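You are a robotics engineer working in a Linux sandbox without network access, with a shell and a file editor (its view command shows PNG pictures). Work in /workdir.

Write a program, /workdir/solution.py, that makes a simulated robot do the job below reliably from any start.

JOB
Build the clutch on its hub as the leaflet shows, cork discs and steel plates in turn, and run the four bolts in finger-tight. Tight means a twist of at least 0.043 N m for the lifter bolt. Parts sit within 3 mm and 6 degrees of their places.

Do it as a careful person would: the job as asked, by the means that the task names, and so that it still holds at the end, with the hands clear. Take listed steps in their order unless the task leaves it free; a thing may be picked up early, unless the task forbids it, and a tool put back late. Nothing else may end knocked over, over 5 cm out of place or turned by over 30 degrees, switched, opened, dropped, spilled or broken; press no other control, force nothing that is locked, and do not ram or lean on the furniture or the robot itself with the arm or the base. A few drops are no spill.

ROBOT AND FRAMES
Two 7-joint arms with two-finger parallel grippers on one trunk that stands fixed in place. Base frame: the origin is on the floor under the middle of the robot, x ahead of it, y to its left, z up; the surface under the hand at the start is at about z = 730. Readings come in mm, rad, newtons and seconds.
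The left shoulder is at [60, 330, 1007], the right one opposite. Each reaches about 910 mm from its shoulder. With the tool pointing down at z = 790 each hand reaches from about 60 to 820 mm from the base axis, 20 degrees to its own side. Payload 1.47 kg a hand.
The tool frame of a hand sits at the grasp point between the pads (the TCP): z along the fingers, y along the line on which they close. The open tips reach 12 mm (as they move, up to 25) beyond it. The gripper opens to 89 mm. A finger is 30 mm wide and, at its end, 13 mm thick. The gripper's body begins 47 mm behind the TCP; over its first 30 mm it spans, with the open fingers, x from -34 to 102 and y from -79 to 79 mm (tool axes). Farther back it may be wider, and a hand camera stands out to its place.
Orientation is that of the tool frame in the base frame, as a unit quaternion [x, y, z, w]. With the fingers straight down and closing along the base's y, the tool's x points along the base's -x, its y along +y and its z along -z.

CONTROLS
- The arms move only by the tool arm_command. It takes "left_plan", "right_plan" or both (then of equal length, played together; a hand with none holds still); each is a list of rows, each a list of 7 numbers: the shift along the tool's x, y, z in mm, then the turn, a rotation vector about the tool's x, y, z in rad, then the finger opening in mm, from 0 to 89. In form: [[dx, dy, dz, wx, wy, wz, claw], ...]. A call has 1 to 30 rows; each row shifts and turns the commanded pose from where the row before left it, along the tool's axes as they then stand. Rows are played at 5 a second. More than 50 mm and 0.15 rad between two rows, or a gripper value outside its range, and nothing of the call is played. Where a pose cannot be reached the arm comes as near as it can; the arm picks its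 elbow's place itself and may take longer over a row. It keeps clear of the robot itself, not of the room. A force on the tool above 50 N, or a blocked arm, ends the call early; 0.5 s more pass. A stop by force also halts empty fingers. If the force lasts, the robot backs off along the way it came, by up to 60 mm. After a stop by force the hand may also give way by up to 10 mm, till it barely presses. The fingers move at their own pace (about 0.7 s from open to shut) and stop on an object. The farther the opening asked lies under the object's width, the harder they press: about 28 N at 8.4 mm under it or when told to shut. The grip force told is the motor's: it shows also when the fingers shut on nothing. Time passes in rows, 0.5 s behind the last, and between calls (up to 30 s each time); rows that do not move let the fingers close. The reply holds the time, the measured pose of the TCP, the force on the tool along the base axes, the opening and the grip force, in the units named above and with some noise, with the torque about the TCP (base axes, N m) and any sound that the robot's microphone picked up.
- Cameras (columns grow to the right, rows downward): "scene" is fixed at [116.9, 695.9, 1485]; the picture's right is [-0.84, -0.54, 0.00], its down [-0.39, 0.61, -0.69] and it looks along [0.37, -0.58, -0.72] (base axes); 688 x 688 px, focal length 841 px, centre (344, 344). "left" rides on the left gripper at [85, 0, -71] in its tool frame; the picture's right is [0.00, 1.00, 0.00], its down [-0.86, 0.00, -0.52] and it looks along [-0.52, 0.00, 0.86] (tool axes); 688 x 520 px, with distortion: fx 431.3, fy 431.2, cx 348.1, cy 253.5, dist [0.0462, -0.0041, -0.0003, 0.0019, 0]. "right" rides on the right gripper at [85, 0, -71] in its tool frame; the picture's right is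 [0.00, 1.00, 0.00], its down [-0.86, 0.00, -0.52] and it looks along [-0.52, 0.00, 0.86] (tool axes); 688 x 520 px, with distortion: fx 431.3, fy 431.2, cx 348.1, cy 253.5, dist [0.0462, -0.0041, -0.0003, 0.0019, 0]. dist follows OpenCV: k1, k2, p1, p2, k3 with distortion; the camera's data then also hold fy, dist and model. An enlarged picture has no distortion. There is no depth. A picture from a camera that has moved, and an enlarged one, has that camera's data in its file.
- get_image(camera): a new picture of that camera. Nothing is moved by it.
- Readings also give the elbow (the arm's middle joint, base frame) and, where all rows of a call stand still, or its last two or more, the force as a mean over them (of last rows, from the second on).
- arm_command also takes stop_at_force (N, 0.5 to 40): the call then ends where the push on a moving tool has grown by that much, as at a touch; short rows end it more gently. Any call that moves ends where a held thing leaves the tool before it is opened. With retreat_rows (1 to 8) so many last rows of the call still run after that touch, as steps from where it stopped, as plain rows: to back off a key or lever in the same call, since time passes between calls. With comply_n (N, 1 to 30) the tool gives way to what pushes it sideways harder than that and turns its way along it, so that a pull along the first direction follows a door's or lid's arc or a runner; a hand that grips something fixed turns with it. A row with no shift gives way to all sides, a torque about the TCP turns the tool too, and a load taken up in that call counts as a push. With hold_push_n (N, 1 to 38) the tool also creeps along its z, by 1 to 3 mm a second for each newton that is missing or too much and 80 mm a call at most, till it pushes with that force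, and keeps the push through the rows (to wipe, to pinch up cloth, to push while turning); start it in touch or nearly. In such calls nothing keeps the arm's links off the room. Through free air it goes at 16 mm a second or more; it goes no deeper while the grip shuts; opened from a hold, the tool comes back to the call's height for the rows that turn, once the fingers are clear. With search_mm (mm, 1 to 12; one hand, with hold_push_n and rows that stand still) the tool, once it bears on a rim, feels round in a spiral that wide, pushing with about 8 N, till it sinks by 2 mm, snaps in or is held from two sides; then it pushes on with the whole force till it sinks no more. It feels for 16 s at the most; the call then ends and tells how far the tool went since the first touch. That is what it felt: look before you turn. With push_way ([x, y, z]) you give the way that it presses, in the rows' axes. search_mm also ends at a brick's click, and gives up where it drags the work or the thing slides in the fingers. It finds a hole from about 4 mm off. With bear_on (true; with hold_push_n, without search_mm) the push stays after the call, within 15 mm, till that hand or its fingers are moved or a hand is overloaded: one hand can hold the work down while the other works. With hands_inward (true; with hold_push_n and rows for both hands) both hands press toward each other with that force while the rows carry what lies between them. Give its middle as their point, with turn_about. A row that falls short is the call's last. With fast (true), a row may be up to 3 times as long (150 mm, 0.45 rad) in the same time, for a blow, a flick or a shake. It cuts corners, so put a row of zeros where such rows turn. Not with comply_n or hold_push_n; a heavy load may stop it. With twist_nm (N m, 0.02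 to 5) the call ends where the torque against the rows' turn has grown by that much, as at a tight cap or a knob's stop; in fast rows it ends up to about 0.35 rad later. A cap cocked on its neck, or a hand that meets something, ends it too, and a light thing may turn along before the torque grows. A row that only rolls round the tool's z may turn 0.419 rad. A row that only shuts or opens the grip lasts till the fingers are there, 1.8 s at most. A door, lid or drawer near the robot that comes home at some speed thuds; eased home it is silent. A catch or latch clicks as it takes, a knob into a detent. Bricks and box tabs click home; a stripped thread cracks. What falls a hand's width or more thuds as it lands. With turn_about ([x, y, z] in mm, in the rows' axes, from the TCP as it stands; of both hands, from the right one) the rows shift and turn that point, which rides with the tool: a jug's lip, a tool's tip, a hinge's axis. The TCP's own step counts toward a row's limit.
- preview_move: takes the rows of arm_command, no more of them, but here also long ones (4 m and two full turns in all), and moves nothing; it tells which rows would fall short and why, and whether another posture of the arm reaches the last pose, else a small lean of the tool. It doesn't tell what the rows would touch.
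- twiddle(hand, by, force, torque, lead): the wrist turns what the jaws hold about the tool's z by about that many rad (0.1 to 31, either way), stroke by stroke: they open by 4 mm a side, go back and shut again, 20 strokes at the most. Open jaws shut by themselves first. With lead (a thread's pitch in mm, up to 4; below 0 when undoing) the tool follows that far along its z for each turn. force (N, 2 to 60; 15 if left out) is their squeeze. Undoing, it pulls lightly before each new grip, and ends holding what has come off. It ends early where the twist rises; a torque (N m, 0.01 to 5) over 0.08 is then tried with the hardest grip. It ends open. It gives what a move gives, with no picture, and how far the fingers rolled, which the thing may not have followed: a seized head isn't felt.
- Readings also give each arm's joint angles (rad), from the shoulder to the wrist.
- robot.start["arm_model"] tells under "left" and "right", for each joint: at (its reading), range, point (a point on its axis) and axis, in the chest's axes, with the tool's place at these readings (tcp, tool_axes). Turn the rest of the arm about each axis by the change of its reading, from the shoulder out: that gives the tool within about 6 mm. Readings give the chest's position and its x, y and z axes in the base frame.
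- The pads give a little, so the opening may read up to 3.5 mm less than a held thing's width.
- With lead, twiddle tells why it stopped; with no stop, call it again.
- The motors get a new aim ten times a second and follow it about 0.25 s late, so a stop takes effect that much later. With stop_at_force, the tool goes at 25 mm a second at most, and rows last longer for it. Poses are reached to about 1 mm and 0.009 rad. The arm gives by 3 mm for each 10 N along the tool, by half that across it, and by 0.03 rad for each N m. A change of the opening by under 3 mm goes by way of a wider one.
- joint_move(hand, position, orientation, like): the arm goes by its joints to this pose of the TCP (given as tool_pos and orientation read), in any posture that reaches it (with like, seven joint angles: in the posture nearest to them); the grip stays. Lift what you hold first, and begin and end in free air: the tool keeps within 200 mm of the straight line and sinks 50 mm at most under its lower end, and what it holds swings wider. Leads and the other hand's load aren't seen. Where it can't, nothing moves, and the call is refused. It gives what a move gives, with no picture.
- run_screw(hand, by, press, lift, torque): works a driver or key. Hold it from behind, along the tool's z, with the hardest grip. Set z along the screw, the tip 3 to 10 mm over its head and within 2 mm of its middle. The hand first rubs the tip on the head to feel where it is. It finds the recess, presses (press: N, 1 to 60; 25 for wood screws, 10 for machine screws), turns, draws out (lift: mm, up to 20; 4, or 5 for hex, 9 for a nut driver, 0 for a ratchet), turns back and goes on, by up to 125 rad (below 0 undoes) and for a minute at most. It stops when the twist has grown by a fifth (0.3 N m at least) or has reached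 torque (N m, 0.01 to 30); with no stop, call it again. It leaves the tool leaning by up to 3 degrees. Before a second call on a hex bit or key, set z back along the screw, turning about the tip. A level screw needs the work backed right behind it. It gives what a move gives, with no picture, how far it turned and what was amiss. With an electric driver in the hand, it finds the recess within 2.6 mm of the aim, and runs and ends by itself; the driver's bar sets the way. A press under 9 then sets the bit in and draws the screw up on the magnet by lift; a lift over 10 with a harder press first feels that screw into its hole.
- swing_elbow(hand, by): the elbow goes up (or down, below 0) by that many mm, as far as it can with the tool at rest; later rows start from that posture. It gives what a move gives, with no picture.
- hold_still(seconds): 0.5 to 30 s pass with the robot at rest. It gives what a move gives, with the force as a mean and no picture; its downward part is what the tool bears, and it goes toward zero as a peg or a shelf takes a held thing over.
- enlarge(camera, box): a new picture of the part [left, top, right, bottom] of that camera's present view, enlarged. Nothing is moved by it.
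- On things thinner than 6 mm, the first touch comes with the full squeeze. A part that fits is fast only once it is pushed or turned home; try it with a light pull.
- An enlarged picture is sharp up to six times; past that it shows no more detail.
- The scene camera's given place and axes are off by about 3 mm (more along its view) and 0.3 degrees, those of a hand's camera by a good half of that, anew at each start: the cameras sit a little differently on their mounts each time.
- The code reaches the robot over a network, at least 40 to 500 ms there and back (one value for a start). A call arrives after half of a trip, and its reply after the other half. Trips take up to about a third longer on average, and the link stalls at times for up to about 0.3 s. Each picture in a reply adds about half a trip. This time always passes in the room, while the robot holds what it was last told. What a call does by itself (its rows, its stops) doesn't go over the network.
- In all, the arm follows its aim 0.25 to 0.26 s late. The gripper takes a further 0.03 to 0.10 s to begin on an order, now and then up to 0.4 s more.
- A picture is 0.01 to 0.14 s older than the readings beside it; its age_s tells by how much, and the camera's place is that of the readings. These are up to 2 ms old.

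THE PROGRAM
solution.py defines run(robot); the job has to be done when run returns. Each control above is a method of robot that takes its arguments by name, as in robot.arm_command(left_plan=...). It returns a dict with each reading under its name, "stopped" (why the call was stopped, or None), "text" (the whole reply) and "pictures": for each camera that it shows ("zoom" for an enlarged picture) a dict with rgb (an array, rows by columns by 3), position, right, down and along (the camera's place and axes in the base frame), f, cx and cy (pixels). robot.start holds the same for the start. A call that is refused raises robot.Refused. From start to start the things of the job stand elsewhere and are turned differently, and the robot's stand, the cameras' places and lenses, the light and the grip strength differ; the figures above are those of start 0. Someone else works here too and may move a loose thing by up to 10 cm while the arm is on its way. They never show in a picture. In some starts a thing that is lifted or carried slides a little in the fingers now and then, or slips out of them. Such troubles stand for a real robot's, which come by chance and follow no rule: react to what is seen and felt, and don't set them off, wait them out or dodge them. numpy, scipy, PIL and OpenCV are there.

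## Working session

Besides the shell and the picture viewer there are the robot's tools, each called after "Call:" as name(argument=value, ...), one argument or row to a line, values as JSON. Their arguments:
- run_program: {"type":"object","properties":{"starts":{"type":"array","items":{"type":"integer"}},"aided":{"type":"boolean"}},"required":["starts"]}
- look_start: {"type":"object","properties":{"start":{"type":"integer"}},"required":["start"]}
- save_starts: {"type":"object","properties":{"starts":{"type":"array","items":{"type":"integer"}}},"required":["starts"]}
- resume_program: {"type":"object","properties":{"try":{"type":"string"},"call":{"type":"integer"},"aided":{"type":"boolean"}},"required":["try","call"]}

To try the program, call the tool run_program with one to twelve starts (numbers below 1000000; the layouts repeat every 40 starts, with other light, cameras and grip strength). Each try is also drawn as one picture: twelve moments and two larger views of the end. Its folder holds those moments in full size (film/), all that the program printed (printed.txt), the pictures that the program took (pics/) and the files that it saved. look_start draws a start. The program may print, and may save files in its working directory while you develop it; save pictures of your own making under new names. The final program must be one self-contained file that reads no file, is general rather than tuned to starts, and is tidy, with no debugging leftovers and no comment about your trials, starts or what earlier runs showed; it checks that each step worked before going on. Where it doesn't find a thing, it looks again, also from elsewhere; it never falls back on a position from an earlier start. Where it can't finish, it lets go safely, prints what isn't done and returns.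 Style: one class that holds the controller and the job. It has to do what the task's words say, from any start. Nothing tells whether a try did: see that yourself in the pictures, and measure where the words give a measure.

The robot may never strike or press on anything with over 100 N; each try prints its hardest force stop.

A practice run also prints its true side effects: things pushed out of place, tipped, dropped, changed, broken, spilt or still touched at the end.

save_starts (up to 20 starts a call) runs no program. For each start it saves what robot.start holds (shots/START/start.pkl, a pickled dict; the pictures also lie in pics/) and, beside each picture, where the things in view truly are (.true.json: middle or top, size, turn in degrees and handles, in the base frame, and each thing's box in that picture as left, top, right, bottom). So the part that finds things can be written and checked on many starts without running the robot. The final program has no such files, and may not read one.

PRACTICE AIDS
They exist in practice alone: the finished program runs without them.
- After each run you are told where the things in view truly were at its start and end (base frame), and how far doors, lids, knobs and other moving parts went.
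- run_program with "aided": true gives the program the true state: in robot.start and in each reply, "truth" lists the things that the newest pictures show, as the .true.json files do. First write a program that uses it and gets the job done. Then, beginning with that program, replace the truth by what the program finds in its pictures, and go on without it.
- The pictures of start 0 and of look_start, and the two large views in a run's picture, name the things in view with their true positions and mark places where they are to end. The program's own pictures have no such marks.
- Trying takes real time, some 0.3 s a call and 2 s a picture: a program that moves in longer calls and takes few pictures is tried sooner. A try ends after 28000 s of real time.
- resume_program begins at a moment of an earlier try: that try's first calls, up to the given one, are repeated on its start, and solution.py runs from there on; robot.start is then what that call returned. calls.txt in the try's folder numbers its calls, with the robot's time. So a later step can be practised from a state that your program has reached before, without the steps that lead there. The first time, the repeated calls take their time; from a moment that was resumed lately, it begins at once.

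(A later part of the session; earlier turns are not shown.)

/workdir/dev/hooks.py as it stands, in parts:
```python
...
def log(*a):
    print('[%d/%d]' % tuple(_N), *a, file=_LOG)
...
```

Call:
run_program(
  starts=[41,42,43,46,48,49,52,53,55,60,61,63],
)

```text
start 41: the program ran to its end; ended at 1481 s after 591 calls; force stops 0; side effects: none; picture: runs/060_start41/film.png
truly, at the start (base frame, mm): cork clutch disc middle [495.0, 381.0, 741.0], turned 31.0 degrees; steel clutch plate middle [439.0, -312.0, 739.0], turned -18.0 degrees; cork clutch disc middle [685.0, 368.0, 742.0], turned -111.0 degrees; steel clutch plate middle [727.0, -372.0, 740.0], turned -78.0 degrees; cork clutch disc middle [584.0, 282.0, 743.0], turned -70.0 degrees; steel clutch plate middle [439.0, -233.0, 739.0], turned -51.0 degrees; cork clutch disc middle [706.0, 202.0, 741.0], turned 146.0 degrees; gold pressure plate middle [556.0, -282.0, 749.0], turned -129.0 degrees; blue coil spring middle [611.0, -79.0, 738.0], turned 89.0 degrees; blue coil spring middle [510.0, 14.0, 749.0], turned -20.0 degrees; blue coil spring middle [512.0, 72.0, 741.0], turned 9.0 degrees; blue coil spring middle [765.0, -209.0, 741.0], turned -126.0 degrees; star plate middle [454.0, 156.0, 747.0], turned -179.0 degrees; lifter bolt middle [418.0, -52.0, 741.0], turned 162.0 degrees; lifter bolt middle [555.0, 72.0, 741.0], turned 14.0 degrees; lifter bolt middle [428.0, -89.0, 741.0], turned 87.0 degrees
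truly, at the end (base frame, mm): cork clutch disc middle [531.0, -24.0, 775.0], turned -60.0 degrees; steel clutch plate middle [530.0, -24.0, 769.0], turned 60.0 degrees; cork clutch disc middle [529.0, -25.0, 780.0], turned -180.0 degrees; steel clutch plate middle [529.0, -25.0, 778.0], turned -60.0 degrees; cork clutch disc middle [530.0, -25.0, 771.0], turned -180.0 degrees; steel clutch plate middle [530.0, -25.0, 773.0], turned -90.0 degrees; cork clutch disc middle [530.0, -26.0, 766.0], turned 150.0 degrees; gold pressure plate middle [530.0, -25.0, 788.0], turned -91.0 degrees; blue coil spring middle [611.0, -41.0, 738.0], turned -80.0 degrees; blue coil spring middle [516.0, -10.0, 795.0], turned 3.0 degrees; blue coil spring middle [545.0, -10.0, 795.0], turned 3.0 degrees; blue coil spring middle [515.0, -40.0, 795.0], turned -98.0 degrees; star plate middle [455.0, 157.0, 747.0], turned -179.0 degrees; lifter bolt middle [418.0, -52.0, 741.0], turned 162.0 degrees; lifter bolt middle [550.0, 87.0, 738.0], turned 15.0 degrees; lifter bolt middle [428.0, -89.0, 741.0], turned 87.0 degrees
Not done: these parts are not fitted: spring, star plate, bolt, bolt, bolt, bolt.

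start 42: the program ran to its end; ended at 1199 s after 465 calls; force stops 0; side effects: none; picture: runs/060_start42/film.png
truly, at the start (base frame, mm): cork clutch disc middle [577.0, 321.0, 744.0], turned -1.0 degrees; steel clutch plate middle [450.0, -231.0, 740.0], turned 147.0 degrees; cork clutch disc middle [598.0, 193.0, 744.0], turned -76.0 degrees; steel clutch plate middle [460.0, -377.0, 741.0], turned 15.0 degrees; cork clutch disc middle [775.0, 375.0, 739.0], turned 9.0 degrees; steel clutch plate middle [616.0, -164.0, 741.0], turned 92.0 degrees; cork clutch disc middle [700.0, 293.0, 744.0], turned 43.0 degrees; gold pressure plate middle [609.0, -308.0, 747.0], turned -87.0 degrees; blue coil spring middle [779.0, -188.0, 741.0], turned -140.0 degrees; blue coil spring middle [564.0, 80.0, 741.0], turned -49.0 degrees; blue coil spring middle [438.0, 82.0, 741.0], turned 180.0 degrees; blue coil spring middle [609.0, -33.0, 738.0], turned -91.0 degrees; star plate middle [495.0, -108.0, 739.0], turned 126.0 degrees; lifter bolt middle [707.0, -135.0, 736.0], turned 167.0 degrees; lifter bolt middle [799.0, -249.0, 741.0], turned -11.0 degrees; lifter bolt middle [788.0, -104.0, 741.0], turned 1.0 degrees
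truly, at the end (base frame, mm): cork clutch disc middle [531.0, -25.0, 771.0], turned -30.0 degrees; cork clutch disc middle [530.0, -24.0, 766.0], turned -150.0 degrees; cork clutch disc middle [529.0, -25.0, 780.0], turned -30.0 degrees; steel clutch plate middle [530.0, -24.0, 769.0], turned 90.0 degrees; cork clutch disc middle [530.0, -24.0, 775.0], turned 30.0 degrees; gold pressure plate middle [530.0, -25.0, 788.0], turned 0.0 degrees; blue coil spring middle [515.0, -10.0, 795.0], turned -168.0 degrees; blue coil spring middle [544.0, -10.0, 795.0], turned -49.0 degrees; blue coil spring middle [516.0, -39.0, 795.0], turned -170.0 degrees; blue coil spring middle [609.0, -33.0, 738.0], turned -91.0 degrees; star plate middle [495.0, -108.0, 739.0], turned 126.0 degrees; lifter bolt middle [707.0, -135.0, 736.0], turned 166.0 degrees; lifter bolt middle [799.0, -249.0, 741.0], turned -11.0 degrees; lifter bolt middle [788.0, -104.0, 741.0], turned 1.0 degrees; lifter bolt middle [748.0, 8.0, 746.0], turned -56.0 degrees
Not done: these parts are not fitted: spring, star plate, bolt, bolt, bolt, bolt.

start 43: the program ran to its end; ended at 1262 s after 831 calls; force stops 0; side effects: none; picture: runs/060_start43/film.png
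truly, at the start (base frame, mm): cork clutch disc middle [406.0, 357.0, 738.0], turned -126.0 degrees; steel clutch plate middle [344.0, 0.0, 737.0], turned 56.0 degrees; cork clutch disc middle [316.0, 153.0, 741.0], turned -10.0 degrees; steel clutch plate middle [555.0, -438.0, 741.0], turned 13.0 degrees; cork clutch disc middle [309.0, -21.0, 739.0], turned 81.0 degrees; steel clutch plate middle [376.0, -467.0, 740.0], turned -121.0 degrees; cork clutch disc middle [512.0, 123.0, 744.0], turned -49.0 degrees; gold pressure plate middle [384.0, -310.0, 749.0], turned -24.0 degrees; blue coil spring middle [468.0, -137.0, 741.0], turned 44.0 degrees; blue coil spring middle [626.0, -205.0, 741.0], turned 70.0 degrees; blue coil spring middle [619.0, 93.0, 741.0], turned -12.0 degrees; blue coil spring middle [539.0, -35.0, 747.0], turned -131.0 degrees; star plate middle [539.0, -254.0, 746.0], turned -4.0 degrees; lifter bolt middle [633.0, 200.0, 741.0], turned 17.0 degrees; lifter bolt middle [478.0, -48.0, 741.0], turned -142.0 degrees; lifter bolt middle [342.0, -176.0, 740.0], turned -57.0 degrees
truly, at the end (base frame, mm): cork clutch disc middle [380.0, -74.0, 780.0], turned 150.0 degrees; steel clutch plate middle [380.0, -75.0, 769.0], turned 32.0 degrees; cork clutch disc middle [380.0, -76.0, 771.0], turned -59.0 degrees; cork clutch disc middle [380.0, -76.0, 766.0], turned 30.0 degrees; cork clutch disc middle [380.0, -75.0, 775.0], turned -60.0 degrees; gold pressure plate middle [380.0, -75.0, 788.0], turned 0.0 degrees; blue coil spring middle [395.0, -59.0, 795.0], turned 44.0 degrees; blue coil spring middle [365.0, -61.0, 795.0], turned 98.0 degrees; blue coil spring middle [395.0, -90.0, 795.0], turned -44.0 degrees; blue coil spring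 middle [365.0, -91.0, 795.0], turned -130.0 degrees; star plate middle [380.0, -75.0, 810.0], turned 91.0 degrees; lifter bolt middle [633.0, 200.0, 741.0], turned 17.0 degrees; lifter bolt middle [395.0, -60.0, 809.0], turned -122.0 degrees; lifter bolt middle [451.0, -132.0, 740.0], turned -33.0 degrees
Not done: these parts are not fitted: bolt, bolt, bolt.

start 46: the program ran to its end; ended at 1210 s after 910 calls; force stops 0; side effects: none; picture: runs/060_start46/film.png
truly, at the start (base frame, mm): cork clutch disc middle [554.0, 251.0, 744.0], turned -32.0 degrees; steel clutch plate middle [602.0, -233.0, 744.0], turned -151.0 degrees; cork clutch disc middle [448.0, 148.0, 740.0], turned 36.0 degrees; steel clutch plate middle [679.0, -242.0, 745.0], turned 14.0 degrees; cork clutch disc middle [643.0, 384.0, 739.0], turned 126.0 degrees; steel clutch plate middle [735.0, -219.0, 742.0], turned 9.0 degrees; cork clutch disc middle [638.0, 129.0, 743.0], turned -134.0 degrees; gold pressure plate middle [724.0, -445.0, 745.0], turned 52.0 degrees; blue coil spring middle [602.0, -89.0, 741.0], turned -5.0 degrees; blue coil spring middle [522.0, 64.0, 738.0], turned -180.0 degrees; blue coil spring middle [766.0, -54.0, 747.0], turned -44.0 degrees; star plate middle [569.0, -276.0, 748.0], turned 64.0 degrees; lifter bolt middle [751.0, 63.0, 746.0], turned -104.0 degrees; lifter bolt middle [506.0, -85.0, 749.0], turned -131.0 degrees; lifter bolt middle [460.0, -117.0, 741.0], turned 76.0 degrees; ribbed drain board middle [620.0, -318.0, 736.0], turned -89.0 degrees
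truly, at the end (base frame, mm): cork clutch disc middle [531.0, -25.0, 771.0], turned -30.0 degrees; steel clutch plate middle [530.0, -24.0, 773.0], turned -151.0 degrees; cork clutch disc middle [530.0, -24.0, 766.0], turned 90.0 degrees; steel clutch plate middle [629.0, -197.0, 742.0], turned 5.0 degrees; cork clutch disc middle [643.0, 384.0, 739.0], turned 126.0 degrees; steel clutch plate middle [530.0, -25.0, 769.0], turned 88.0 degrees; cork clutch disc middle [531.0, -25.0, 775.0], turned -120.0 degrees; gold pressure plate middle [725.0, -447.0, 744.0], turned 50.0 degrees; blue coil spring middle [602.0, -89.0, 741.0], turned -5.0 degrees; blue coil spring middle [522.0, 64.0, 738.0], turned -180.0 degrees; blue coil spring middle [763.0, -64.0, 747.0], turned -52.0 degrees; star plate middle [726.0, -307.0, 739.0], turned 64.0 degrees; lifter bolt middle [734.0, 80.0, 740.0], turned -165.0 degrees; lifter bolt middle [506.0, -85.0, 749.0], turned -131.0 degrees; lifter bolt middle [460.0, -117.0, 741.0], turned 76.0 degrees
Not done: these parts are not fitted: steel plate, cork disc, pressure plate, spring, spring, spring, spring, star plate, bolt, bolt, bolt, bolt.

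start 48: the program ran to its end; ended at 876 s after 515 calls; force stops 0; side effects: none; picture: runs/060_start48/film.png
truly, at the start (base frame, mm): cork clutch disc middle [553.0, 146.0, 744.0], turned 45.0 degrees; steel clutch plate middle [293.0, -39.0, 738.0], turned 121.0 degrees; cork clutch disc middle [375.0, 208.0, 744.0], turned -26.0 degrees; steel clutch plate middle [340.0, -320.0, 744.0], turned 79.0 degrees; cork clutch disc middle [512.0, 266.0, 741.0], turned -45.0 degrees; steel clutch plate middle [533.0, -547.0, 738.0], turned 36.0 degrees; cork clutch disc middle [558.0, -3.0, 745.0], turned 33.0 degrees; gold pressure plate middle [370.0, -484.0, 749.0], turned -71.0 degrees; blue coil spring middle [462.0, -130.0, 738.0], turned -90.0 degrees; blue coil spring middle [627.0, -290.0, 741.0], turned 145.0 degrees; blue coil spring middle [289.0, -233.0, 741.0], turned 55.0 degrees; blue coil spring middle [607.0, -161.0, 747.0], turned -74.0 degrees; star plate middle [430.0, 9.0, 739.0], turned 110.0 degrees; lifter bolt middle [392.0, -172.0, 749.0], turned -9.0 degrees; lifter bolt middle [562.0, -106.0, 746.0], turned -135.0 degrees; lifter bolt middle [427.0, -48.0, 741.0], turned 133.0 degrees
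truly, at the end (base frame, mm): cork clutch disc middle [380.0, -126.0, 771.0], turned 30.0 degrees; steel clutch plate middle [380.0, -126.0, 769.0], turned 120.0 degrees; cork clutch disc middle [380.0, -125.0, 775.0], turned -30.0 degrees; steel clutch plate middle [380.0, -124.0, 773.0], turned 120.0 degrees; cork clutch disc middle [381.0, -124.0, 780.0], turned -60.0 degrees; steel clutch plate middle [381.0, -124.0, 778.0], turned -90.0 degrees; cork clutch disc middle [380.0, -124.0, 766.0], turned 90.0 degrees; gold pressure plate middle [379.0, -124.0, 788.0], turned 0.0 degrees; blue coil spring middle [459.0, -163.0, 738.0], turned 79.0 degrees; blue coil spring middle [627.0, -290.0, 741.0], turned 145.0 degrees; blue coil spring middle [289.0, -233.0, 741.0], turned 55.0 degrees; blue coil spring middle [607.0, -161.0, 747.0], turned -74.0 degrees; star plate middle [430.0, 9.0, 739.0], turned 110.0 degrees; lifter bolt middle [392.0, -172.0, 749.0], turned -9.0 degrees; lifter bolt middle [562.0, -106.0, 746.0], turned -135.0 degrees; lifter bolt middle [427.0, -48.0, 741.0], turned 133.0 degrees
Not done: these parts are not fitted: spring, spring, spring, spring, star plate, bolt, bolt, bolt, bolt.

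start 49: the program ran to its end; ended at 1271 s after 686 calls; force stops 0; side effects: none; picture: runs/060_start49/film.png
truly, at the start (base frame, mm): cork clutch disc middle [434.0, 156.0, 744.0], turned -90.0 degrees; steel clutch plate middle [393.0, -123.0, 740.0], turned 73.0 degrees; cork clutch disc middle [526.0, -100.0, 744.0], turned -179.0 degrees; steel clutch plate middle [456.0, -203.0, 744.0], turned 63.0 degrees; cork clutch disc middle [514.0, 403.0, 735.0], turned -53.0 degrees; steel clutch plate middle [585.0, -410.0, 741.0], turned -120.0 degrees; cork clutch disc middle [436.0, 302.0, 744.0], turned -134.0 degrees; gold pressure plate middle [413.0, -247.0, 751.0], turned 48.0 degrees; blue coil spring middle [507.0, 14.0, 738.0], turned -90.0 degrees; blue coil spring middle [447.0, 11.0, 749.0], turned 99.0 degrees; blue coil spring middle [408.0, 14.0, 749.0], turned 105.0 degrees; blue coil spring middle [703.0, 28.0, 741.0], turned -75.0 degrees; star plate middle [553.0, -445.0, 739.0], turned -147.0 degrees; lifter bolt middle [686.0, 244.0, 741.0], turned 126.0 degrees; lifter bolt middle [376.0, -30.0, 749.0], turned -103.0 degrees; lifter bolt middle [336.0, 3.0, 741.0], turned -140.0 degrees
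truly, at the end (base frame, mm): cork clutch disc middle [431.0, -25.0, 771.0], turned -90.0 degrees; steel clutch plate middle [429.0, -25.0, 773.0], turned 90.0 degrees; cork clutch disc middle [430.0, -25.0, 766.0], turned 180.0 degrees; steel clutch plate middle [430.0, -25.0, 769.0], turned 59.0 degrees; cork clutch disc middle [430.0, -25.0, 780.0], turned -151.0 degrees; steel clutch plate middle [430.0, -25.0, 778.0], turned -91.0 degrees; cork clutch disc middle [430.0, -25.0, 775.0], turned -151.0 degrees; gold pressure plate middle [430.0, -25.0, 788.0], turned 90.0 degrees; blue coil spring middle [445.0, -10.0, 795.0], turned 86.0 degrees; blue coil spring middle [415.0, -10.0, 795.0], turned 69.0 degrees; blue coil spring middle [515.0, 65.0, 738.0], turned 133.0 degrees; blue coil spring middle [416.0, -41.0, 795.0], turned -91.0 degrees; star plate middle [548.0, -458.0, 737.0], turned -150.0 degrees; lifter bolt middle [686.0, 244.0, 741.0], turned 126.0 degrees; lifter bolt middle [376.0, -30.0, 749.0], turned -103.0 degrees; lifter bolt middle [336.0, 3.0, 741.0], turned -140.0 degrees
Not done: these parts are not fitted: spring, star plate, bolt, bolt, bolt, bolt.

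start 52: the program ran to its end; ended at 2480 s after 1282 calls; force stops 0; side effects: none; picture: runs/060_start52/film.png
truly, at the start (base frame, mm): cork clutch disc middle [403.0, 189.0, 741.0], turned 101.0 degrees; steel clutch plate middle [636.0, -570.0, 744.0], turned -126.0 degrees; cork clutch disc middle [417.0, 47.0, 741.0], turned 10.0 degrees; steel clutch plate middle [398.0, -197.0, 740.0], turned -101.0 degrees; cork clutch disc middle [525.0, 171.0, 744.0], turned -41.0 degrees; steel clutch plate middle [396.0, -433.0, 738.0], turned -56.0 degrees; cork clutch disc middle [606.0, 37.0, 744.0], turned -51.0 degrees; gold pressure plate middle [432.0, -257.0, 750.0], turned 7.0 degrees; blue coil spring middle [769.0, 22.0, 741.0], turned -174.0 degrees; blue coil spring middle [671.0, -114.0, 747.0], turned 103.0 degrees; blue coil spring middle [750.0, -160.0, 741.0], turned -44.0 degrees; blue coil spring middle [532.0, -274.0, 741.0], turned -154.0 degrees; star plate middle [505.0, 11.0, 747.0], turned 167.0 degrees; lifter bolt middle [508.0, -135.0, 749.0], turned 139.0 degrees; lifter bolt middle [573.0, -227.0, 741.0], turned -144.0 degrees; lifter bolt middle [436.0, -73.0, 741.0], turned -31.0 degrees
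truly, at the end (base frame, mm): cork clutch disc middle [480.0, -175.0, 775.0], turned 89.0 degrees; steel clutch plate middle [480.0, -174.0, 773.0], turned -92.0 degrees; cork clutch disc middle [480.0, -174.0, 766.0], turned 2.0 degrees; steel clutch plate middle [481.0, -175.0, 778.0], turned -90.0 degrees; cork clutch disc middle [481.0, -175.0, 771.0], turned -60.0 degrees; steel clutch plate middle [479.0, -175.0, 769.0], turned -28.0 degrees; cork clutch disc middle [480.0, -175.0, 780.0], turned -30.0 degrees; gold pressure plate middle [480.0, -175.0, 788.0], turned 0.0 degrees; blue coil spring middle [495.0, -190.0, 795.0], turned 135.0 degrees; blue coil spring middle [465.0, -190.0, 795.0], turned 107.0 degrees; blue coil spring middle [466.0, -160.0, 795.0], turned -15.0 degrees; blue coil spring middle [494.0, -160.0, 795.0], turned -164.0 degrees; star plate middle [479.0, -175.0, 807.0], turned 180.0 degrees; lifter bolt middle [575.0, -176.0, 737.0], turned 119.0 degrees; lifter bolt middle [495.0, -160.0, 810.0], turned -21.0 degrees; lifter bolt middle [465.0, -190.0, 810.0], turned -2.0 degrees
Not done: these parts are not fitted: bolt.

start 53: the program ran to its end; ended at 846 s after 648 calls; force stops 0; side effects: none; picture: runs/060_start53/film.png
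truly, at the start (base frame, mm): cork clutch disc middle [520.0, 150.0, 744.0], turned 84.0 degrees; steel clutch plate middle [609.0, -303.0, 742.0], turned -73.0 degrees; cork clutch disc middle [426.0, 0.0, 742.0], turned -132.0 degrees; steel clutch plate middle [586.0, -536.0, 738.0], turned -87.0 degrees; cork clutch disc middle [515.0, 281.0, 741.0], turned -83.0 degrees; steel clutch plate middle [590.0, -201.0, 745.0], turned -29.0 degrees; cork clutch disc middle [628.0, 188.0, 739.0], turned 93.0 degrees; gold pressure plate middle [481.0, -379.0, 747.0], turned -90.0 degrees; blue coil spring middle [485.0, -216.0, 741.0], turned 71.0 degrees; blue coil spring middle [676.0, -45.0, 738.0], turned -89.0 degrees; blue coil spring middle [535.0, -56.0, 747.0], turned -72.0 degrees; star plate middle [657.0, -434.0, 737.0], turned 18.0 degrees; lifter bolt middle [618.0, -53.0, 746.0], turned 147.0 degrees; lifter bolt middle [561.0, -102.0, 746.0], turned 112.0 degrees; lifter bolt middle [489.0, -160.0, 749.0], turned -115.0 degrees; lifter bolt middle [318.0, -38.0, 741.0], turned 132.0 degrees
truly, at the end (base frame, mm): cork clutch disc middle [430.0, -126.0, 771.0], turned 60.0 degrees; steel clutch plate middle [431.0, -124.0, 788.0], turned -30.0 degrees; cork clutch disc middle [430.0, -125.0, 766.0], turned -149.0 degrees; steel clutch plate middle [430.0, -125.0, 784.0], turned -30.0 degrees; cork clutch disc middle [432.0, -123.0, 790.0], turned 149.0 degrees; steel clutch plate middle [430.0, -125.0, 769.0], turned 1.0 degrees; cork clutch disc middle [431.0, -124.0, 786.0], turned 60.0 degrees; gold pressure plate middle [431.0, -124.0, 799.0], turned -88.0 degrees; blue coil spring middle [485.0, -216.0, 741.0], turned 71.0 degrees; blue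 coil spring middle [676.0, -45.0, 738.0], turned -89.0 degrees; blue coil spring middle [445.0, -110.0, 803.0], turned -26.0 degrees; blue coil spring middle [535.0, -56.0, 747.0], turned -72.0 degrees; star plate middle [657.0, -434.0, 737.0], turned 18.0 degrees; lifter bolt middle [618.0, -53.0, 746.0], turned 147.0 degrees; lifter bolt middle [561.0, -102.0, 746.0], turned 112.0 degrees; lifter bolt middle [489.0, -160.0, 749.0], turned -115.0 degrees
Not done: these parts are not fitted: spring, spring, spring, spring, star plate, bolt, bolt, bolt, bolt.

start 55: the program ran to its end; ended at 784 s after 548 calls; force stops 0; side effects: none; picture: runs/060_start55/film.png
truly, at the start (base frame, mm): cork clutch disc middle [450.0, 309.0, 744.0], turned -63.0 degrees; steel clutch plate middle [482.0, 104.0, 740.0], turned 14.0 degrees; cork clutch disc middle [453.0, 124.0, 742.0], turned 27.0 degrees; steel clutch plate middle [613.0, -345.0, 738.0], turned -49.0 degrees; cork clutch disc middle [614.0, 332.0, 742.0], turned 57.0 degrees; steel clutch plate middle [616.0, -263.0, 738.0], turned -109.0 degrees; cork clutch disc middle [631.0, 186.0, 741.0], turned -84.0 degrees; gold pressure plate middle [424.0, -305.0, 747.0], turned -11.0 degrees; blue coil spring middle [689.0, 89.0, 741.0], turned -8.0 degrees; blue coil spring middle [464.0, -136.0, 741.0], turned 70.0 degrees; blue coil spring middle [334.0, 37.0, 741.0], turned -45.0 degrees; blue coil spring middle [679.0, -102.0, 741.0], turned 74.0 degrees; star plate middle [337.0, -42.0, 734.0], turned -172.0 degrees; lifter bolt middle [319.0, 174.0, 741.0], turned 40.0 degrees; lifter bolt middle [631.0, -33.0, 746.0], turned 68.0 degrees; lifter bolt middle [649.0, 5.0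, 746.0], turned -57.0 degrees
truly, at the end (base frame, mm): cork clutch disc middle [430.0, -25.0, 780.0], turned -61.0 degrees; steel clutch plate middle [430.0, -25.0, 769.0], turned 29.0 degrees; cork clutch disc middle [431.0, -24.0, 771.0], turned 29.0 degrees; steel clutch plate middle [430.0, -25.0, 778.0], turned 59.0 degrees; cork clutch disc middle [430.0, -25.0, 775.0], turned 0.0 degrees; steel clutch plate middle [430.0, -25.0, 773.0], turned -93.0 degrees; cork clutch disc middle [429.0, -25.0, 766.0], turned -151.0 degrees; gold pressure plate middle [430.0, -25.0, 788.0], turned 0.0 degrees; blue coil spring middle [444.0, -40.0, 795.0], turned -27.0 degrees; blue coil spring middle [415.0, -40.0, 795.0], turned 69.0 degrees; blue coil spring middle [445.0, -10.0, 795.0], turned -12.0 degrees; blue coil spring middle [415.0, -10.0, 795.0], turned 54.0 degrees; star plate middle [430.0, -25.0, 810.0], turned 90.0 degrees; lifter bolt middle [319.0, 174.0, 741.0], turned 40.0 degrees; lifter bolt middle [465.0, -10.0, 749.0], turned -21.0 degrees; lifter bolt middle [631.0, -33.0, 746.0], turned 68.0 degrees
Not done: these parts are not fitted: bolt, bolt, bolt, bolt.

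start 60: the program ran to its end; ended at 2483 s after 1382 calls; force stops 0; side effects: none; picture: runs/060_start60/film.png
truly, at the start (base frame, mm): cork clutch disc middle [270.0, 249.0, 741.0], turned 115.0 degrees; cork clutch disc middle [308.0, 54.0, 744.0], turned 37.0 degrees; steel clutch plate middle [320.0, -395.0, 744.0], turned 147.0 degrees; cork clutch disc middle [448.0, 284.0, 741.0], turned -89.0 degrees; steel clutch plate middle [262.0, -450.0, 744.0], turned 16.0 degrees; cork clutch disc middle [509.0, 79.0, 744.0], turned 34.0 degrees; gold pressure plate middle [286.0, -466.0, 752.0], turned 145.0 degrees; blue coil spring middle [245.0, -228.0, 741.0], turned 178.0 degrees; blue coil spring middle [528.0, -63.0, 747.0], turned -140.0 degrees; blue coil spring middle [237.0, -90.0, 741.0], turned 127.0 degrees; blue coil spring middle [408.0, -96.0, 738.0], turned 89.0 degrees; star plate middle [433.0, -288.0, 747.0], turned 173.0 degrees; lifter bolt middle [367.0, -177.0, 749.0], turned 1.0 degrees; lifter bolt middle [576.0, -157.0, 741.0], turned 89.0 degrees; lifter bolt middle [408.0, -198.0, 736.0], turned 83.0 degrees; lifter bolt middle [632.0, -364.0, 741.0], turned 102.0 degrees
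truly, at the end (base frame, mm): cork clutch disc middle [330.0, -125.0, 766.0], turned 30.0 degrees; cork clutch disc middle [330.0, -126.0, 780.0], turned 149.0 degrees; cork clutch disc middle [330.0, -126.0, 771.0], turned 29.0 degrees; gold pressure plate middle [330.0, -125.0, 788.0], turned -180.0 degrees; blue coil spring middle [314.0, -111.0, 795.0], turned -132.0 degrees; blue coil spring middle [345.0, -111.0, 795.0], turned -37.0 degrees; star plate middle [330.0, -126.0, 810.0], turned 180.0 degrees; lifter bolt middle [345.0, -110.0, 809.0], turned 120.0 degrees; lifter bolt middle [315.0, -140.0, 809.0], turned -97.0 degrees; lifter bolt middle [477.0, -163.0, 736.0], turned 139.0 degrees; lifter bolt middle [315.0, -110.0, 809.0], turned -37.0 degrees
Not done: these parts are not fitted: bolt.

start 61: the program ran to its end; ended at 1499 s after 820 calls; force stops 0; side effects: none; picture: runs/060_start61/film.png
truly, at the start (base frame, mm): cork clutch disc middle [462.0, 275.0, 739.0], turned -93.0 degrees; steel clutch plate middle [694.0, -297.0, 739.0], turned 175.0 degrees; cork clutch disc middle [541.0, 164.0, 744.0], turned -143.0 degrees; steel clutch plate middle [531.0, -347.0, 744.0], turned 78.0 degrees; cork clutch disc middle [670.0, 362.0, 743.0], turned 50.0 degrees; steel clutch plate middle [662.0, -274.0, 745.0], turned -25.0 degrees; cork clutch disc middle [709.0, 196.0, 742.0], turned -142.0 degrees; gold pressure plate middle [529.0, -186.0, 747.0], turned 1.0 degrees; blue coil spring middle [650.0, -117.0, 747.0], turned 18.0 degrees; blue coil spring middle [807.0, 43.0, 741.0], turned 5.0 degrees; blue coil spring middle [496.0, -44.0, 749.0], turned -56.0 degrees; blue coil spring middle [798.0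, -152.0, 741.0], turned 56.0 degrees; star plate middle [425.0, -338.0, 745.0], turned -44.0 degrees; lifter bolt middle [641.0, -58.0, 746.0], turned -3.0 degrees; lifter bolt middle [755.0, -85.0, 746.0], turned 54.0 degrees; lifter bolt middle [436.0, -20.0, 741.0], turned -51.0 degrees
truly, at the end (base frame, mm): cork clutch disc middle [530.0, -25.0, 775.0], turned -150.0 degrees; steel clutch plate middle [530.0, -24.0, 773.0], turned -121.0 degrees; cork clutch disc middle [531.0, -25.0, 766.0], turned -150.0 degrees; steel clutch plate middle [530.0, -25.0, 778.0], turned 119.0 degrees; cork clutch disc middle [530.0, -25.0, 780.0], turned -30.0 degrees; steel clutch plate middle [530.0, -25.0, 769.0], turned 28.0 degrees; cork clutch disc middle [530.0, -24.0, 771.0], turned 179.0 degrees; gold pressure plate middle [531.0, -24.0, 788.0], turned 0.0 degrees; blue coil spring middle [545.0, -10.0, 795.0], turned 29.0 degrees; blue coil spring middle [516.0, -40.0, 795.0], turned 6.0 degrees; blue coil spring middle [545.0, -40.0, 795.0], turned 154.0 degrees; blue coil spring middle [514.0, -10.0, 795.0], turned 83.0 degrees; star plate middle [530.0, -24.0, 810.0], turned 90.0 degrees; lifter bolt middle [515.0, -40.0, 809.0], turned -178.0 degrees; lifter bolt middle [545.0, -40.0, 809.0], turned 173.0 degrees; lifter bolt middle [545.0, -10.0, 809.0], turned 72.0 degrees
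The clutch is built and its four bolts are finger-tight.

start 63: the program ran to its end; ended at 1244 s after 710 calls; force stops 0; side effects: none; picture: runs/060_start63/film.png
truly, at the start (base frame, mm): cork clutch disc middle [648.0, 359.0, 739.0], turned 47.0 degrees; steel clutch plate middle [408.0, -401.0, 740.0], turned 136.0 degrees; cork clutch disc middle [387.0, 313.0, 744.0], turned 98.0 degrees; steel clutch plate middle [416.0, -379.0, 745.0], turned 17.0 degrees; cork clutch disc middle [516.0, 411.0, 735.0], turned -50.0 degrees; steel clutch plate middle [439.0, -256.0, 743.0], turned 135.0 degrees; cork clutch disc middle [554.0, 255.0, 744.0], turned 52.0 degrees; gold pressure plate middle [591.0, -318.0, 749.0], turned 95.0 degrees; blue coil spring middle [694.0, -28.0, 741.0], turned 147.0 degrees; blue coil spring middle [665.0, 158.0, 741.0], turned 39.0 degrees; blue coil spring middle [681.0, 112.0, 741.0], turned -170.0 degrees; blue coil spring middle [321.0, 41.0, 741.0], turned 106.0 degrees; star plate middle [487.0, -335.0, 745.0], turned -127.0 degrees; lifter bolt middle [321.0, 139.0, 741.0], turned -72.0 degrees; lifter bolt middle [339.0, 7.0, 740.0], turned 152.0 degrees; lifter bolt middle [395.0, -86.0, 749.0], turned -42.0 degrees
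truly, at the end (base frame, mm): cork clutch disc middle [430.0, -26.0, 775.0], turned 30.0 degrees; steel clutch plate middle [430.0, -24.0, 778.0], turned 178.0 degrees; cork clutch disc middle [430.0, -25.0, 771.0], turned 89.0 degrees; steel clutch plate middle [430.0, -25.0, 769.0], turned 28.0 degrees; cork clutch disc middle [430.0, -25.0, 780.0], turned -150.0 degrees; steel clutch plate middle [430.0, -25.0, 773.0], turned 149.0 degrees; cork clutch disc middle [430.0, -25.0, 766.0], turned -30.0 degrees; gold pressure plate middle [431.0, -25.0, 788.0], turned 90.0 degrees; blue coil spring middle [416.0, -40.0, 795.0], turned 178.0 degrees; blue coil spring middle [445.0, -40.0, 795.0], turned 9.0 degrees; blue coil spring middle [415.0, -11.0, 795.0], turned 156.0 degrees; blue coil spring middle [445.0, -9.0, 795.0], turned 135.0 degrees; star plate middle [430.0, -25.0, 810.0], turned -90.0 degrees; lifter bolt middle [321.0, 139.0, 741.0], turned -72.0 degrees; lifter bolt middle [427.0, 54.0, 736.0], turned 32.0 degrees; lifter bolt middle [395.0, -86.0, 749.0], turned -42.0 degrees
Not done: these parts are not fitted: bolt, bolt, bolt, bolt.
```

```bash
cd /workdir; for r in runs/060*; do echo $r $(grep STEP $r/log.txt | awk '{printf "%s ",$5}'); grep STEP $r/log.txt | tail -1; done
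```

```text
runs/060_start41 199.5 238.7 282.6 322.0 368.4 412.1 456.3 497.5 539.8 820.1 878.7 1020.0
[517/265] STEP 11 spring 1020.0 cpu 296 wall 1670 {'joint_move': 167.3, 'arm_command': 291.4, 'enlarge': 426.9}
runs/060_start42 134.5 179.4 221.4 260.0 338.3 379.7 420.3 458.4 499.9 576.1 612.0 711.0
[394/195] STEP 11 spring 711.0 cpu 144 wall 1015 {'joint_move': 106.0, 'arm_command': 207.1, 'enlarge': 283.9}
runs/060_start43 87.2 122.2 157.4 187.1 232.9 260.7 291.4 326.2 362.1 395.9 429.9 465.9 501.4 720.7 857.4
[601/311] STEP 14 bolt 857.4 cpu 188 wall 1430 {'joint_move': 155.7, 'arm_command': 324.3, 'enlarge': 420.7}
runs/060_start46 111.7 162.9 211.5 244.3 577.8 605.0
[471/236] STEP 5 steel 605.0 cpu 128 wall 1015 {'joint_move': 126.2, 'arm_command': 192.9, 'enlarge': 310.1}
runs/060_start48 185.3 229.0 260.1 299.1 339.5 376.1 430.1 469.8 511.4
[305/167] STEP 8 spring 511.4 cpu 132 wall 864 {'joint_move': 80.5, 'arm_command': 127.8, 'enlarge': 253.4}
runs/060_start49 103.5 131.4 196.9 225.8 257.1 287.8 342.8 376.4 412.0 537.5 599.7 926.0
[614/308] STEP 11 spring 926.0 cpu 313 wall 1695 {'joint_move': 188.8, 'arm_command': 306.2, 'enlarge': 414.7}
runs/060_start52 179.1 222.6 294.4 356.0 395.8 433.7 511.7 572.5 609.1 654.1 690.4 731.5 772.2 1192.5 1444.7 1763.8 1868.2
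[994/450] STEP 16 bolt 1868.2 cpu 391 wall 2660 {'joint_move': 213.5, 'arm_command': 828.3, 'enlarge': 658.1}
runs/060_start53 131.4 164.4 198.7 233.6 284.1 317.0 351.9 388.5 426.8
[312/167] STEP 8 spring 426.8 cpu 106 wall 748 {'joint_move': 68.3, 'arm_command': 112.0, 'enlarge': 241.5}
runs/060_start55 163.3 199.8 230.4 260.8 330.1 378.7 428.9 463.4 500.1 535.4 574.6 644.9 685.0 746.2
[505/248] STEP 13 bolt 746.2 cpu 177 wall 1231 {'joint_move': 125.2, 'arm_command': 242.2, 'enlarge': 357.1}
runs/060_start60 121.3 161.4 257.4 290.2 378.7 424.2 462.0 521.8 563.4 648.0 761.0 890.4 1092.5 1158.2 1345.0 1693.1 1936.9
[1044/445] STEP 16 bolt 1936.9 cpu 270 wall 2735 {'joint_move': 303.5, 'arm_command': 1078.7, 'enlarge': 669.7}
runs/060_start61 92.9 123.8 166.0 196.8 227.5 261.6 292.8 326.1 362.0 463.3 511.4 591.4 682.2 762.2 951.9 1084.0 1283.1
[736/331] STEP 16 bolt 1283.1 cpu 187 wall 1889 {'joint_move': 163.1, 'arm_command': 727.7, 'enlarge': 470.5}
runs/060_start63 155.4 199.2 259.2 296.1 341.5 379.6 436.9 481.1 522.1 564.5 609.9 653.2 691.2 733.0
[432/207] STEP 13 bolt 733.0 cpu 124 wall 1035 {'joint_move': 108.6, 'arm_command': 232.0, 'enlarge': 318.2}
```

```bash
cd /workdir; cat > dev/lg.sh <<'EOF'
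#!/bin/bash
# usage: lg.sh run fromstep [tostep]
awk -v a="STEP $2 " -v b="STEP ${3:-99} " 'index($0,a){p=1} index($0,b){p=0} p' /workdir/runs/$1/log.txt | grep -v "peaks\| travel \|  again\| hub hub\|  hint" | cut -c1-${W:-170}
EOF
chmod +x dev/lg.sh; grep LOOSE runs/060_start41/log.txt | grep "spring\|bolt"| cut -c1-120; dev/lg.sh 060_start41 8 | head -150
```

```text
[117/96] LOOSE [554.09  71.91 741.44] bolt [554.    71.85 731.24] tilt 0.6 yaw -15.8 sc 0.55
[117/96] LOOSE [428.02 -88.18 740.64] bolt [428.03 -88.15 730.44] tilt 0.2 yaw -2.8 sc 0.69
[117/96] LOOSE [418.57 -51.22 740.89] bolt [418.62 -51.2  730.69] tilt 0.3 yaw 11.5 sc 0.59
[117/96] LOOSE [519.57 -57.28 753.19] bolt [519.54 -57.32 763.39] tilt 179.7 yaw -179.9 sc 0.56
[117/96] LOOSE [511.74  72.5  742.17] spring [511.76  72.56 731.17] tilt 0.3 yaw -29.1 sc 0.75
[117/96] LOOSE [609.45 -79.4  737.86] spring [598.46 -79.13 737.76] tilt 89.5 yaw 89.6 sc 0.67
[117/96] LOOSE [ 764.16 -210.06  739.98] spring [ 764.14 -210.63  728.99] tilt 3.0 yaw 135.1 sc 0.60
[117/96] LOOSE [508.08  14.4  751.07] spring [508.23  14.21 740.07] tilt 1.3 yaw -0.2 sc 0.83
[299/162] STEP 8 spring 539.8 cpu 127 wall 857 {'joint_move': 84.2, 'arm_command': 116.4, 'enlarge': 257.8}
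[301/162] inspect right [517.94  -3.18 746.  ] 210 (33, 40)
[307/168] SHOVE right spring [508.23  14.21 740.07] tilt 1.3 yaw -0.2 sc 0.83 rel [-22.09  39.39  13.07] way [0.87 0.5  0.  ] 53.0 z [ 0.39 -0.68 -0.62] cost 2.9
[314/170]   shoved [45.9 26.5 -0. ]
[318/170] inspect left [549.65  38.4  751.07] 250.0 (90, 75, 62)
[324/175] inspect left [550.61  37.58 750.06] 250.0 (90, 75, 62)
[329/180] grip left spring cost 4.5 room 3.5 at [551.01  39.27 754.19] below 4.5 width 16.0 clash -19.7 z [-0. -0. -1.]
[336/181] inspect right [609.45 -79.4  737.86] 250.0 (90, 75, 62)
[339/184] SHOVE right spring [599.6  -79.35 738.14] tilt 92.2 yaw 84.3 sc 0.67 rel [ 80.41 -54.7   -0.27] way [0.5  0.87 0.  ] 21.0 z [ 0. -0. -1.] cost 0.7
[344/185]   shoved [10.5  18.19  0.  ]
[348/185] inspect right [618.59 -65.83 737.73] 250.0 (90, 75, 62)
[351/188] GONE spring [607.6  -65.49 738.14] tilt 92.2 yaw 84.3 sc 0.67
[353/190] NEW spring [604.13 -65.74 735.76] tilt 89.6 yaw -101.4 sc 0.61
[354/190] inspect right [614.9  -67.99 735.82] 250.0 (90, 75, 62)
[358/194] SHOVE right spring [603.26 -65.89 734.27] tilt 89.5 yaw -101.2 sc 0.61 rel [ 83.86 -43.14  -3.63] way [0. 1. 0.] 21.0 z [ 0.  0. -1.] cost 0.7
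[363/195]   shoved [ 0. 21.  0.]
[367/195] inspect right [614.03 -52.12 734.37] 250.0 (90, 75, 62)
[372/200] GONE spring [603.26 -49.89 734.27] tilt 89.5 yaw -101.2 sc 0.61
[373/201] NEW spring [623.74 -55.04 737.9 ] tilt 89.9 yaw -91.2 sc 0.72
[374/201] inspect right [612.75 -54.84 737.92] 250.0 (90, 75, 62)
[379/206] SHOVE right spring [623.33 -55.37 737.22] tilt 90.1 yaw -90.6 sc 0.72 rel [ 82.16 -30.25  -0.79] way [-0.34  0.94  0.  ] 21.0 z [ 0.  0. -1.] cost 1.8
[383/207] arm_command STOP stopped in row 15 (right hand): touch
[385/207]   shoved [-7.55 19.36  6.12]
[389/207] inspect right [606.93 -40.41 737.21] 250.0 (90, 75, 62)
[394/211] inspect right [611.16 -41.31 737.22] 250.0 (90, 75, 62)
[398/215] NO SHOVE spring [622.14 -42.33 736.67] tilt 90.7 yaw -89.5 sc 0.72
[401/215] inspect left [510.98  74.62 742.68] 250.0 (90, 75, 62)
[406/220] grip left spring cost 0.5 room 9.8 at [512.    71.29 746.17] below 7.0 width 16.0 clash -9.7 z [ 0.   -0.5  -0.87]
[411/222]   close in [-0.53 -0.68 -0.69] depth 7.7 of 7.0 aside 0.5 push 0.3
[412/222]   shut 16.0 28.0 [-0.3, 0.2, 0.0]
[414/223]   load sc 0.84 slid [-0.2   0.8   0.14 -0.45 -0.07 -0.44] opening 16.0 27.4
[414/223] turns [(15.3, 60.1), (15.3, 60.1), (15.5, 60.1), (15.7, 60.1)]
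[414/223] carry left [544.64  -7.81 864.09]
[417/224]   load sc 0.81 slid [-0.3   0.04 -0.05 -0.04 -0.33  0.  ] opening 16.0 28.3
[417/224]   miss [-0.67  0.16  0.02  0.34  0.17 -0.07] hub [-0.47  0.03  0.09] sc 0.58 F [0.2, -0.3, 0.0]
[418/224]   sank 13.3 of 13.5 [0.3, -0.6, 0.0]
[423/225] RESULT spring [544.46  -9.99 786.87] tilt 1.0 yaw -15.1 sc 0.59 [14.41 14.6  47.64] for [14.85 14.85 46.  ] hub 0.70
[423/225] STEP 9 spring 820.1 cpu 257 wall 1405 {'joint_move': 129.8, 'arm_command': 201.2, 'enlarge': 362.7}
[424/225] inspect left [549.94  38.18 749.48] 250.0 (90, 75, 62)
[429/230] grip left spring cost 8.5 room 3.6 at [550.64  38.44 754.08] below 4.5 width 16.0 clash -19.6 z [-0. -0. -1.]
[435/231] inspect right [ 764.16 -210.06  739.98] 250.0 (90, 75, 62)
[437/233] grip right spring cost 0.0 room 26.3 at [ 764.18 -209.62  744.56] below 7.0 width 16.0 clash -8.1 z [ 0.25  0.43 -0.87]
[443/235]   close in [ 0.58  0.19 -0.78] depth 7.8 of 7.0 aside 0.4 push -1.4
[444/235]   shut 16.3 28.1 [0.0, 0.2, 0.1]
[446/236]   load sc 0.74 slid [1.96 0.46 0.87 0.13 0.49 0.06] opening 16.3 27.8
[446/236] turns [(15.4, 60.1), (15.5, 60.1), (15.8, 60.6), (15.8, 60.1)]
[446/236] carry right [513.91 -44.38 863.52]
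[449/237]   load sc 0.71 slid [ 0.09  0.17 -0.34 -0.32 -0.32 -0.17] opening 16.3 27.9
[449/237]   miss [ 0.18 -0.04  0.36 -0.36 -0.21 -0.07] hub [-0.23  0.47  0.14] sc 0.66 F [0.0, 0.2, 0.0]
[450/237]   sank 13.3 of 13.5 [-0.6, -0.4, 0.4]
[455/238] RESULT spring [515.9  -40.65 786.61] tilt 2.4 yaw 180.0 sc 0.75 [-14.14 -15.54  47.16] for [-14.85 -14.85  46.  ] hub 0.71
[455/238] STEP 10 spring 878.7 cpu 266 wall 1473 {'joint_move': 139.1, 'arm_command': 223.5, 'enlarge': 382.0}
[458/238] inspect left [550.64  38.44 749.08] 250.0 (90, 75, 62)
[462/242] grip left spring cost 12.5 room 3.5 at [549.61  38.68 753.65] below 4.5 width 16.0 clash -19.2 z [-0. -0. -1.]
[469/243] inspect left [549.61  38.68 748.65] 250.0 (90, 75, 62)
[473/247] grip left spring cost 16.5 room 3.6 at [550.61  38.57 753.58] below 4.5 width 16.0 clash -19.1 z [-0. -0. -1.]
[473/247] SHOVE right spring [550.64  38.53 737.58] tilt 0.3 yaw -0.1 sc 0.83 rel [20.44 63.56 10.58] way [0.87 0.5  0.  ] 21.0 z [ 0.39 -0.68 -0.62] cost 3.1
[481/249]   shoved [18.19 10.5  -0.  ]
[485/249] inspect left [564.47  46.57 748.58] 250.0 (90, 75, 62)
[488/252] GONE bolt [555.04  71.67 729.06] tilt 0.2 yaw -16.0 sc 0.55
[489/253] GONE spring [564.5   46.53 737.58] tilt 0.3 yaw -0.1 sc 0.83
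[490/254] NEW spring [575.38  49.02 737.31] tilt 90.9 yaw -8.7 sc 0.58
[491/255] NEW bolt [552.5   77.16 740.93] tilt 106.4 yaw -77.2 sc 0.60
[492/255] inspect left [577.15  59.87 737.13] 250.0 (90, 75, 62)
[496/259] grip left spring cost 5.8 room 0.8 at [578.96  64.63 737.17] below 5.0 width 16.0 clash -3.0 z [-0.12 -0.78 -0.62]
[502/261]   close in [-0.5   0.04  0.55] depth 4.4 of 5.0 aside 0.5 push -0.8
[503/261]   shut 15.2 27.6 [0.4, 0.1, -0.2]
[505/262]   load sc 0.69 slid [ 0.7   0.13 -0.27 -0.09  0.33 -0.11] opening 15.2 27.5
[505/262] turns [(16.6, 62.1), (16.6, 61.1), (16.8, 61.1), (17.0, 61.1)]
[505/262] carry left [492.72 -15.6  849.39]
[508/263]   load sc 0.71 slid [-0.01  0.16 -0.06 -0.09  0.67  0.05] opening 15.2 28.2
[508/263]   miss [-1.35  0.37 -1.63 -0.06  0.68 -0.01] hub [ 1.28 -0.45  1.14] sc 0.56 F [0.5, -0.7, 0.2]
[510/264]   load sc 0.73 slid [ 0.06  0.1  -0.05 -0.02  0.03 -0.02] opening 15.2 27.9
[510/264]   miss [-0.52  0.35 -1.31 -0.07  0.06  0.04] hub [ 0.91 -0.36  1.1 ] sc 0.59 F [0.1, -0.1, 0.8]
[511/264] arm_command STOP stopped in row 6 (left hand): touch
[512/264] the left tool went since the first touch: [0.0, -0.2, -0.3]
[512/264]   sank 12.9 of 11.5 [3.4, -1.2, 4.9]
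[517/265] RESULT spring [515.99 -10.36 785.34] tilt 0.7 yaw 15.1 sc 0.72 [-14.51  14.6   46.16] for [-14.85  14.85  46.  ] hub 0.61
[517/265] STEP 11 spring 1020.0 cpu 296 wall 1670 {'joint_move': 167.3, 'arm_command': 291.4, 'enlarge': 426.9}
[519/265] inspect right [612.58 -44.16 736.68] 250.0 (90, 75, 62)
[522/268] GONE spring [623.58 -44.19 736.81] tilt 90.7 yaw -88.9 sc 0.72
[524/270] NEW spring [599.1  -42.88 735.91] tilt 90.5 yaw 99.5 sc 0.73
[525/270] inspect right [609.95 -41.04 735.82] 250.0 (90, 75, 62)
[529/274] NO SHOVE spring [599.6  -42.8  735.97] tilt 90.4 yaw 99.4 sc 0.73
[530/274] inspect right [610.45 -40.99 735.9 ] 250.0 (90, 75, 62)
[534/278] NO SHOVE spring [599.86 -42.88 735.67] tilt 90.1 yaw 99.4 sc 0.73
[535/278] inspect right [610.71 -41.07 735.64] 250.0 (90, 75, 62)
[539/282] NO SHOVE spring [600.09 -43.46 735.36] tilt 89.7 yaw 99.7 sc 0.73
[540/282] inspect right [610.94 -41.62 735.43] 250.0 (90, 75, 62)
[544/286] NO SHOVE spring [599.67 -43.22 735.35] tilt 89.6 yaw 99.5 sc 0.73
[545/286] inspect right [610.52 -41.42 735.42] 250.0 (90, 75, 62)
[549/290] NO SHOVE spring [599.45 -43.1  735.19] tilt 89.6 yaw 99.9 sc 0.73
[550/290] inspect right [610.29 -41.23 735.26] 250.0 (90, 75, 62)
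[554/294] NO SHOVE spring [599.8  -42.93 735.44] tilt 89.5 yaw 99.6 sc 0.73
[555/294] inspect right [610.65 -41.13 735.54] 250.0 (90, 75, 62)
[559/298] NO SHOVE spring [599.7  -43.43 735.71] tilt 89.4 yaw 99.5 sc 0.73
[560/298] inspect right [610.55 -41.64 735.81] 250.0 (90, 75, 62)
[564/302] NO SHOVE spring [599.69 -42.89 735.44] tilt 89.5 yaw 99.6 sc 0.73
[565/302] inspect right [610.54 -41.08 735.53] 250.0 (90, 75, 62)
[569/306] NO SHOVE spring [599.41 -44.04 735.11] tilt 89.6 yaw 99.5 sc 0.73
[570/306] inspect right [610.26 -42.25 735.2 ] 250.0 (90, 75, 62)
[574/310] NO SHOVE spring [599.37 -43.23 735.22] tilt 89.6 yaw 99.5 sc 0.73
[575/310] inspect right [610.22 -41.43 735.29] 250.0 (90, 75, 62)
[579/314] NO SHOVE spring [599.37 -42.79 735.23] tilt 89.6 yaw 99.5 sc 0.73
[580/314] inspect right [610.22 -40.99 735.3 ] 250.0 (90, 75, 62)
[584/318] NO SHOVE spring [600.48 -42.54 735.32] tilt 89.5 yaw 99.6 sc 0.73
[585/318] inspect right [611.32 -40.72 735.41] 250.0 (90, 75, 62)
[589/322] NO SHOVE spring [600.   -43.21 735.12] tilt 89.7 yaw 99.6 sc 0.73
```

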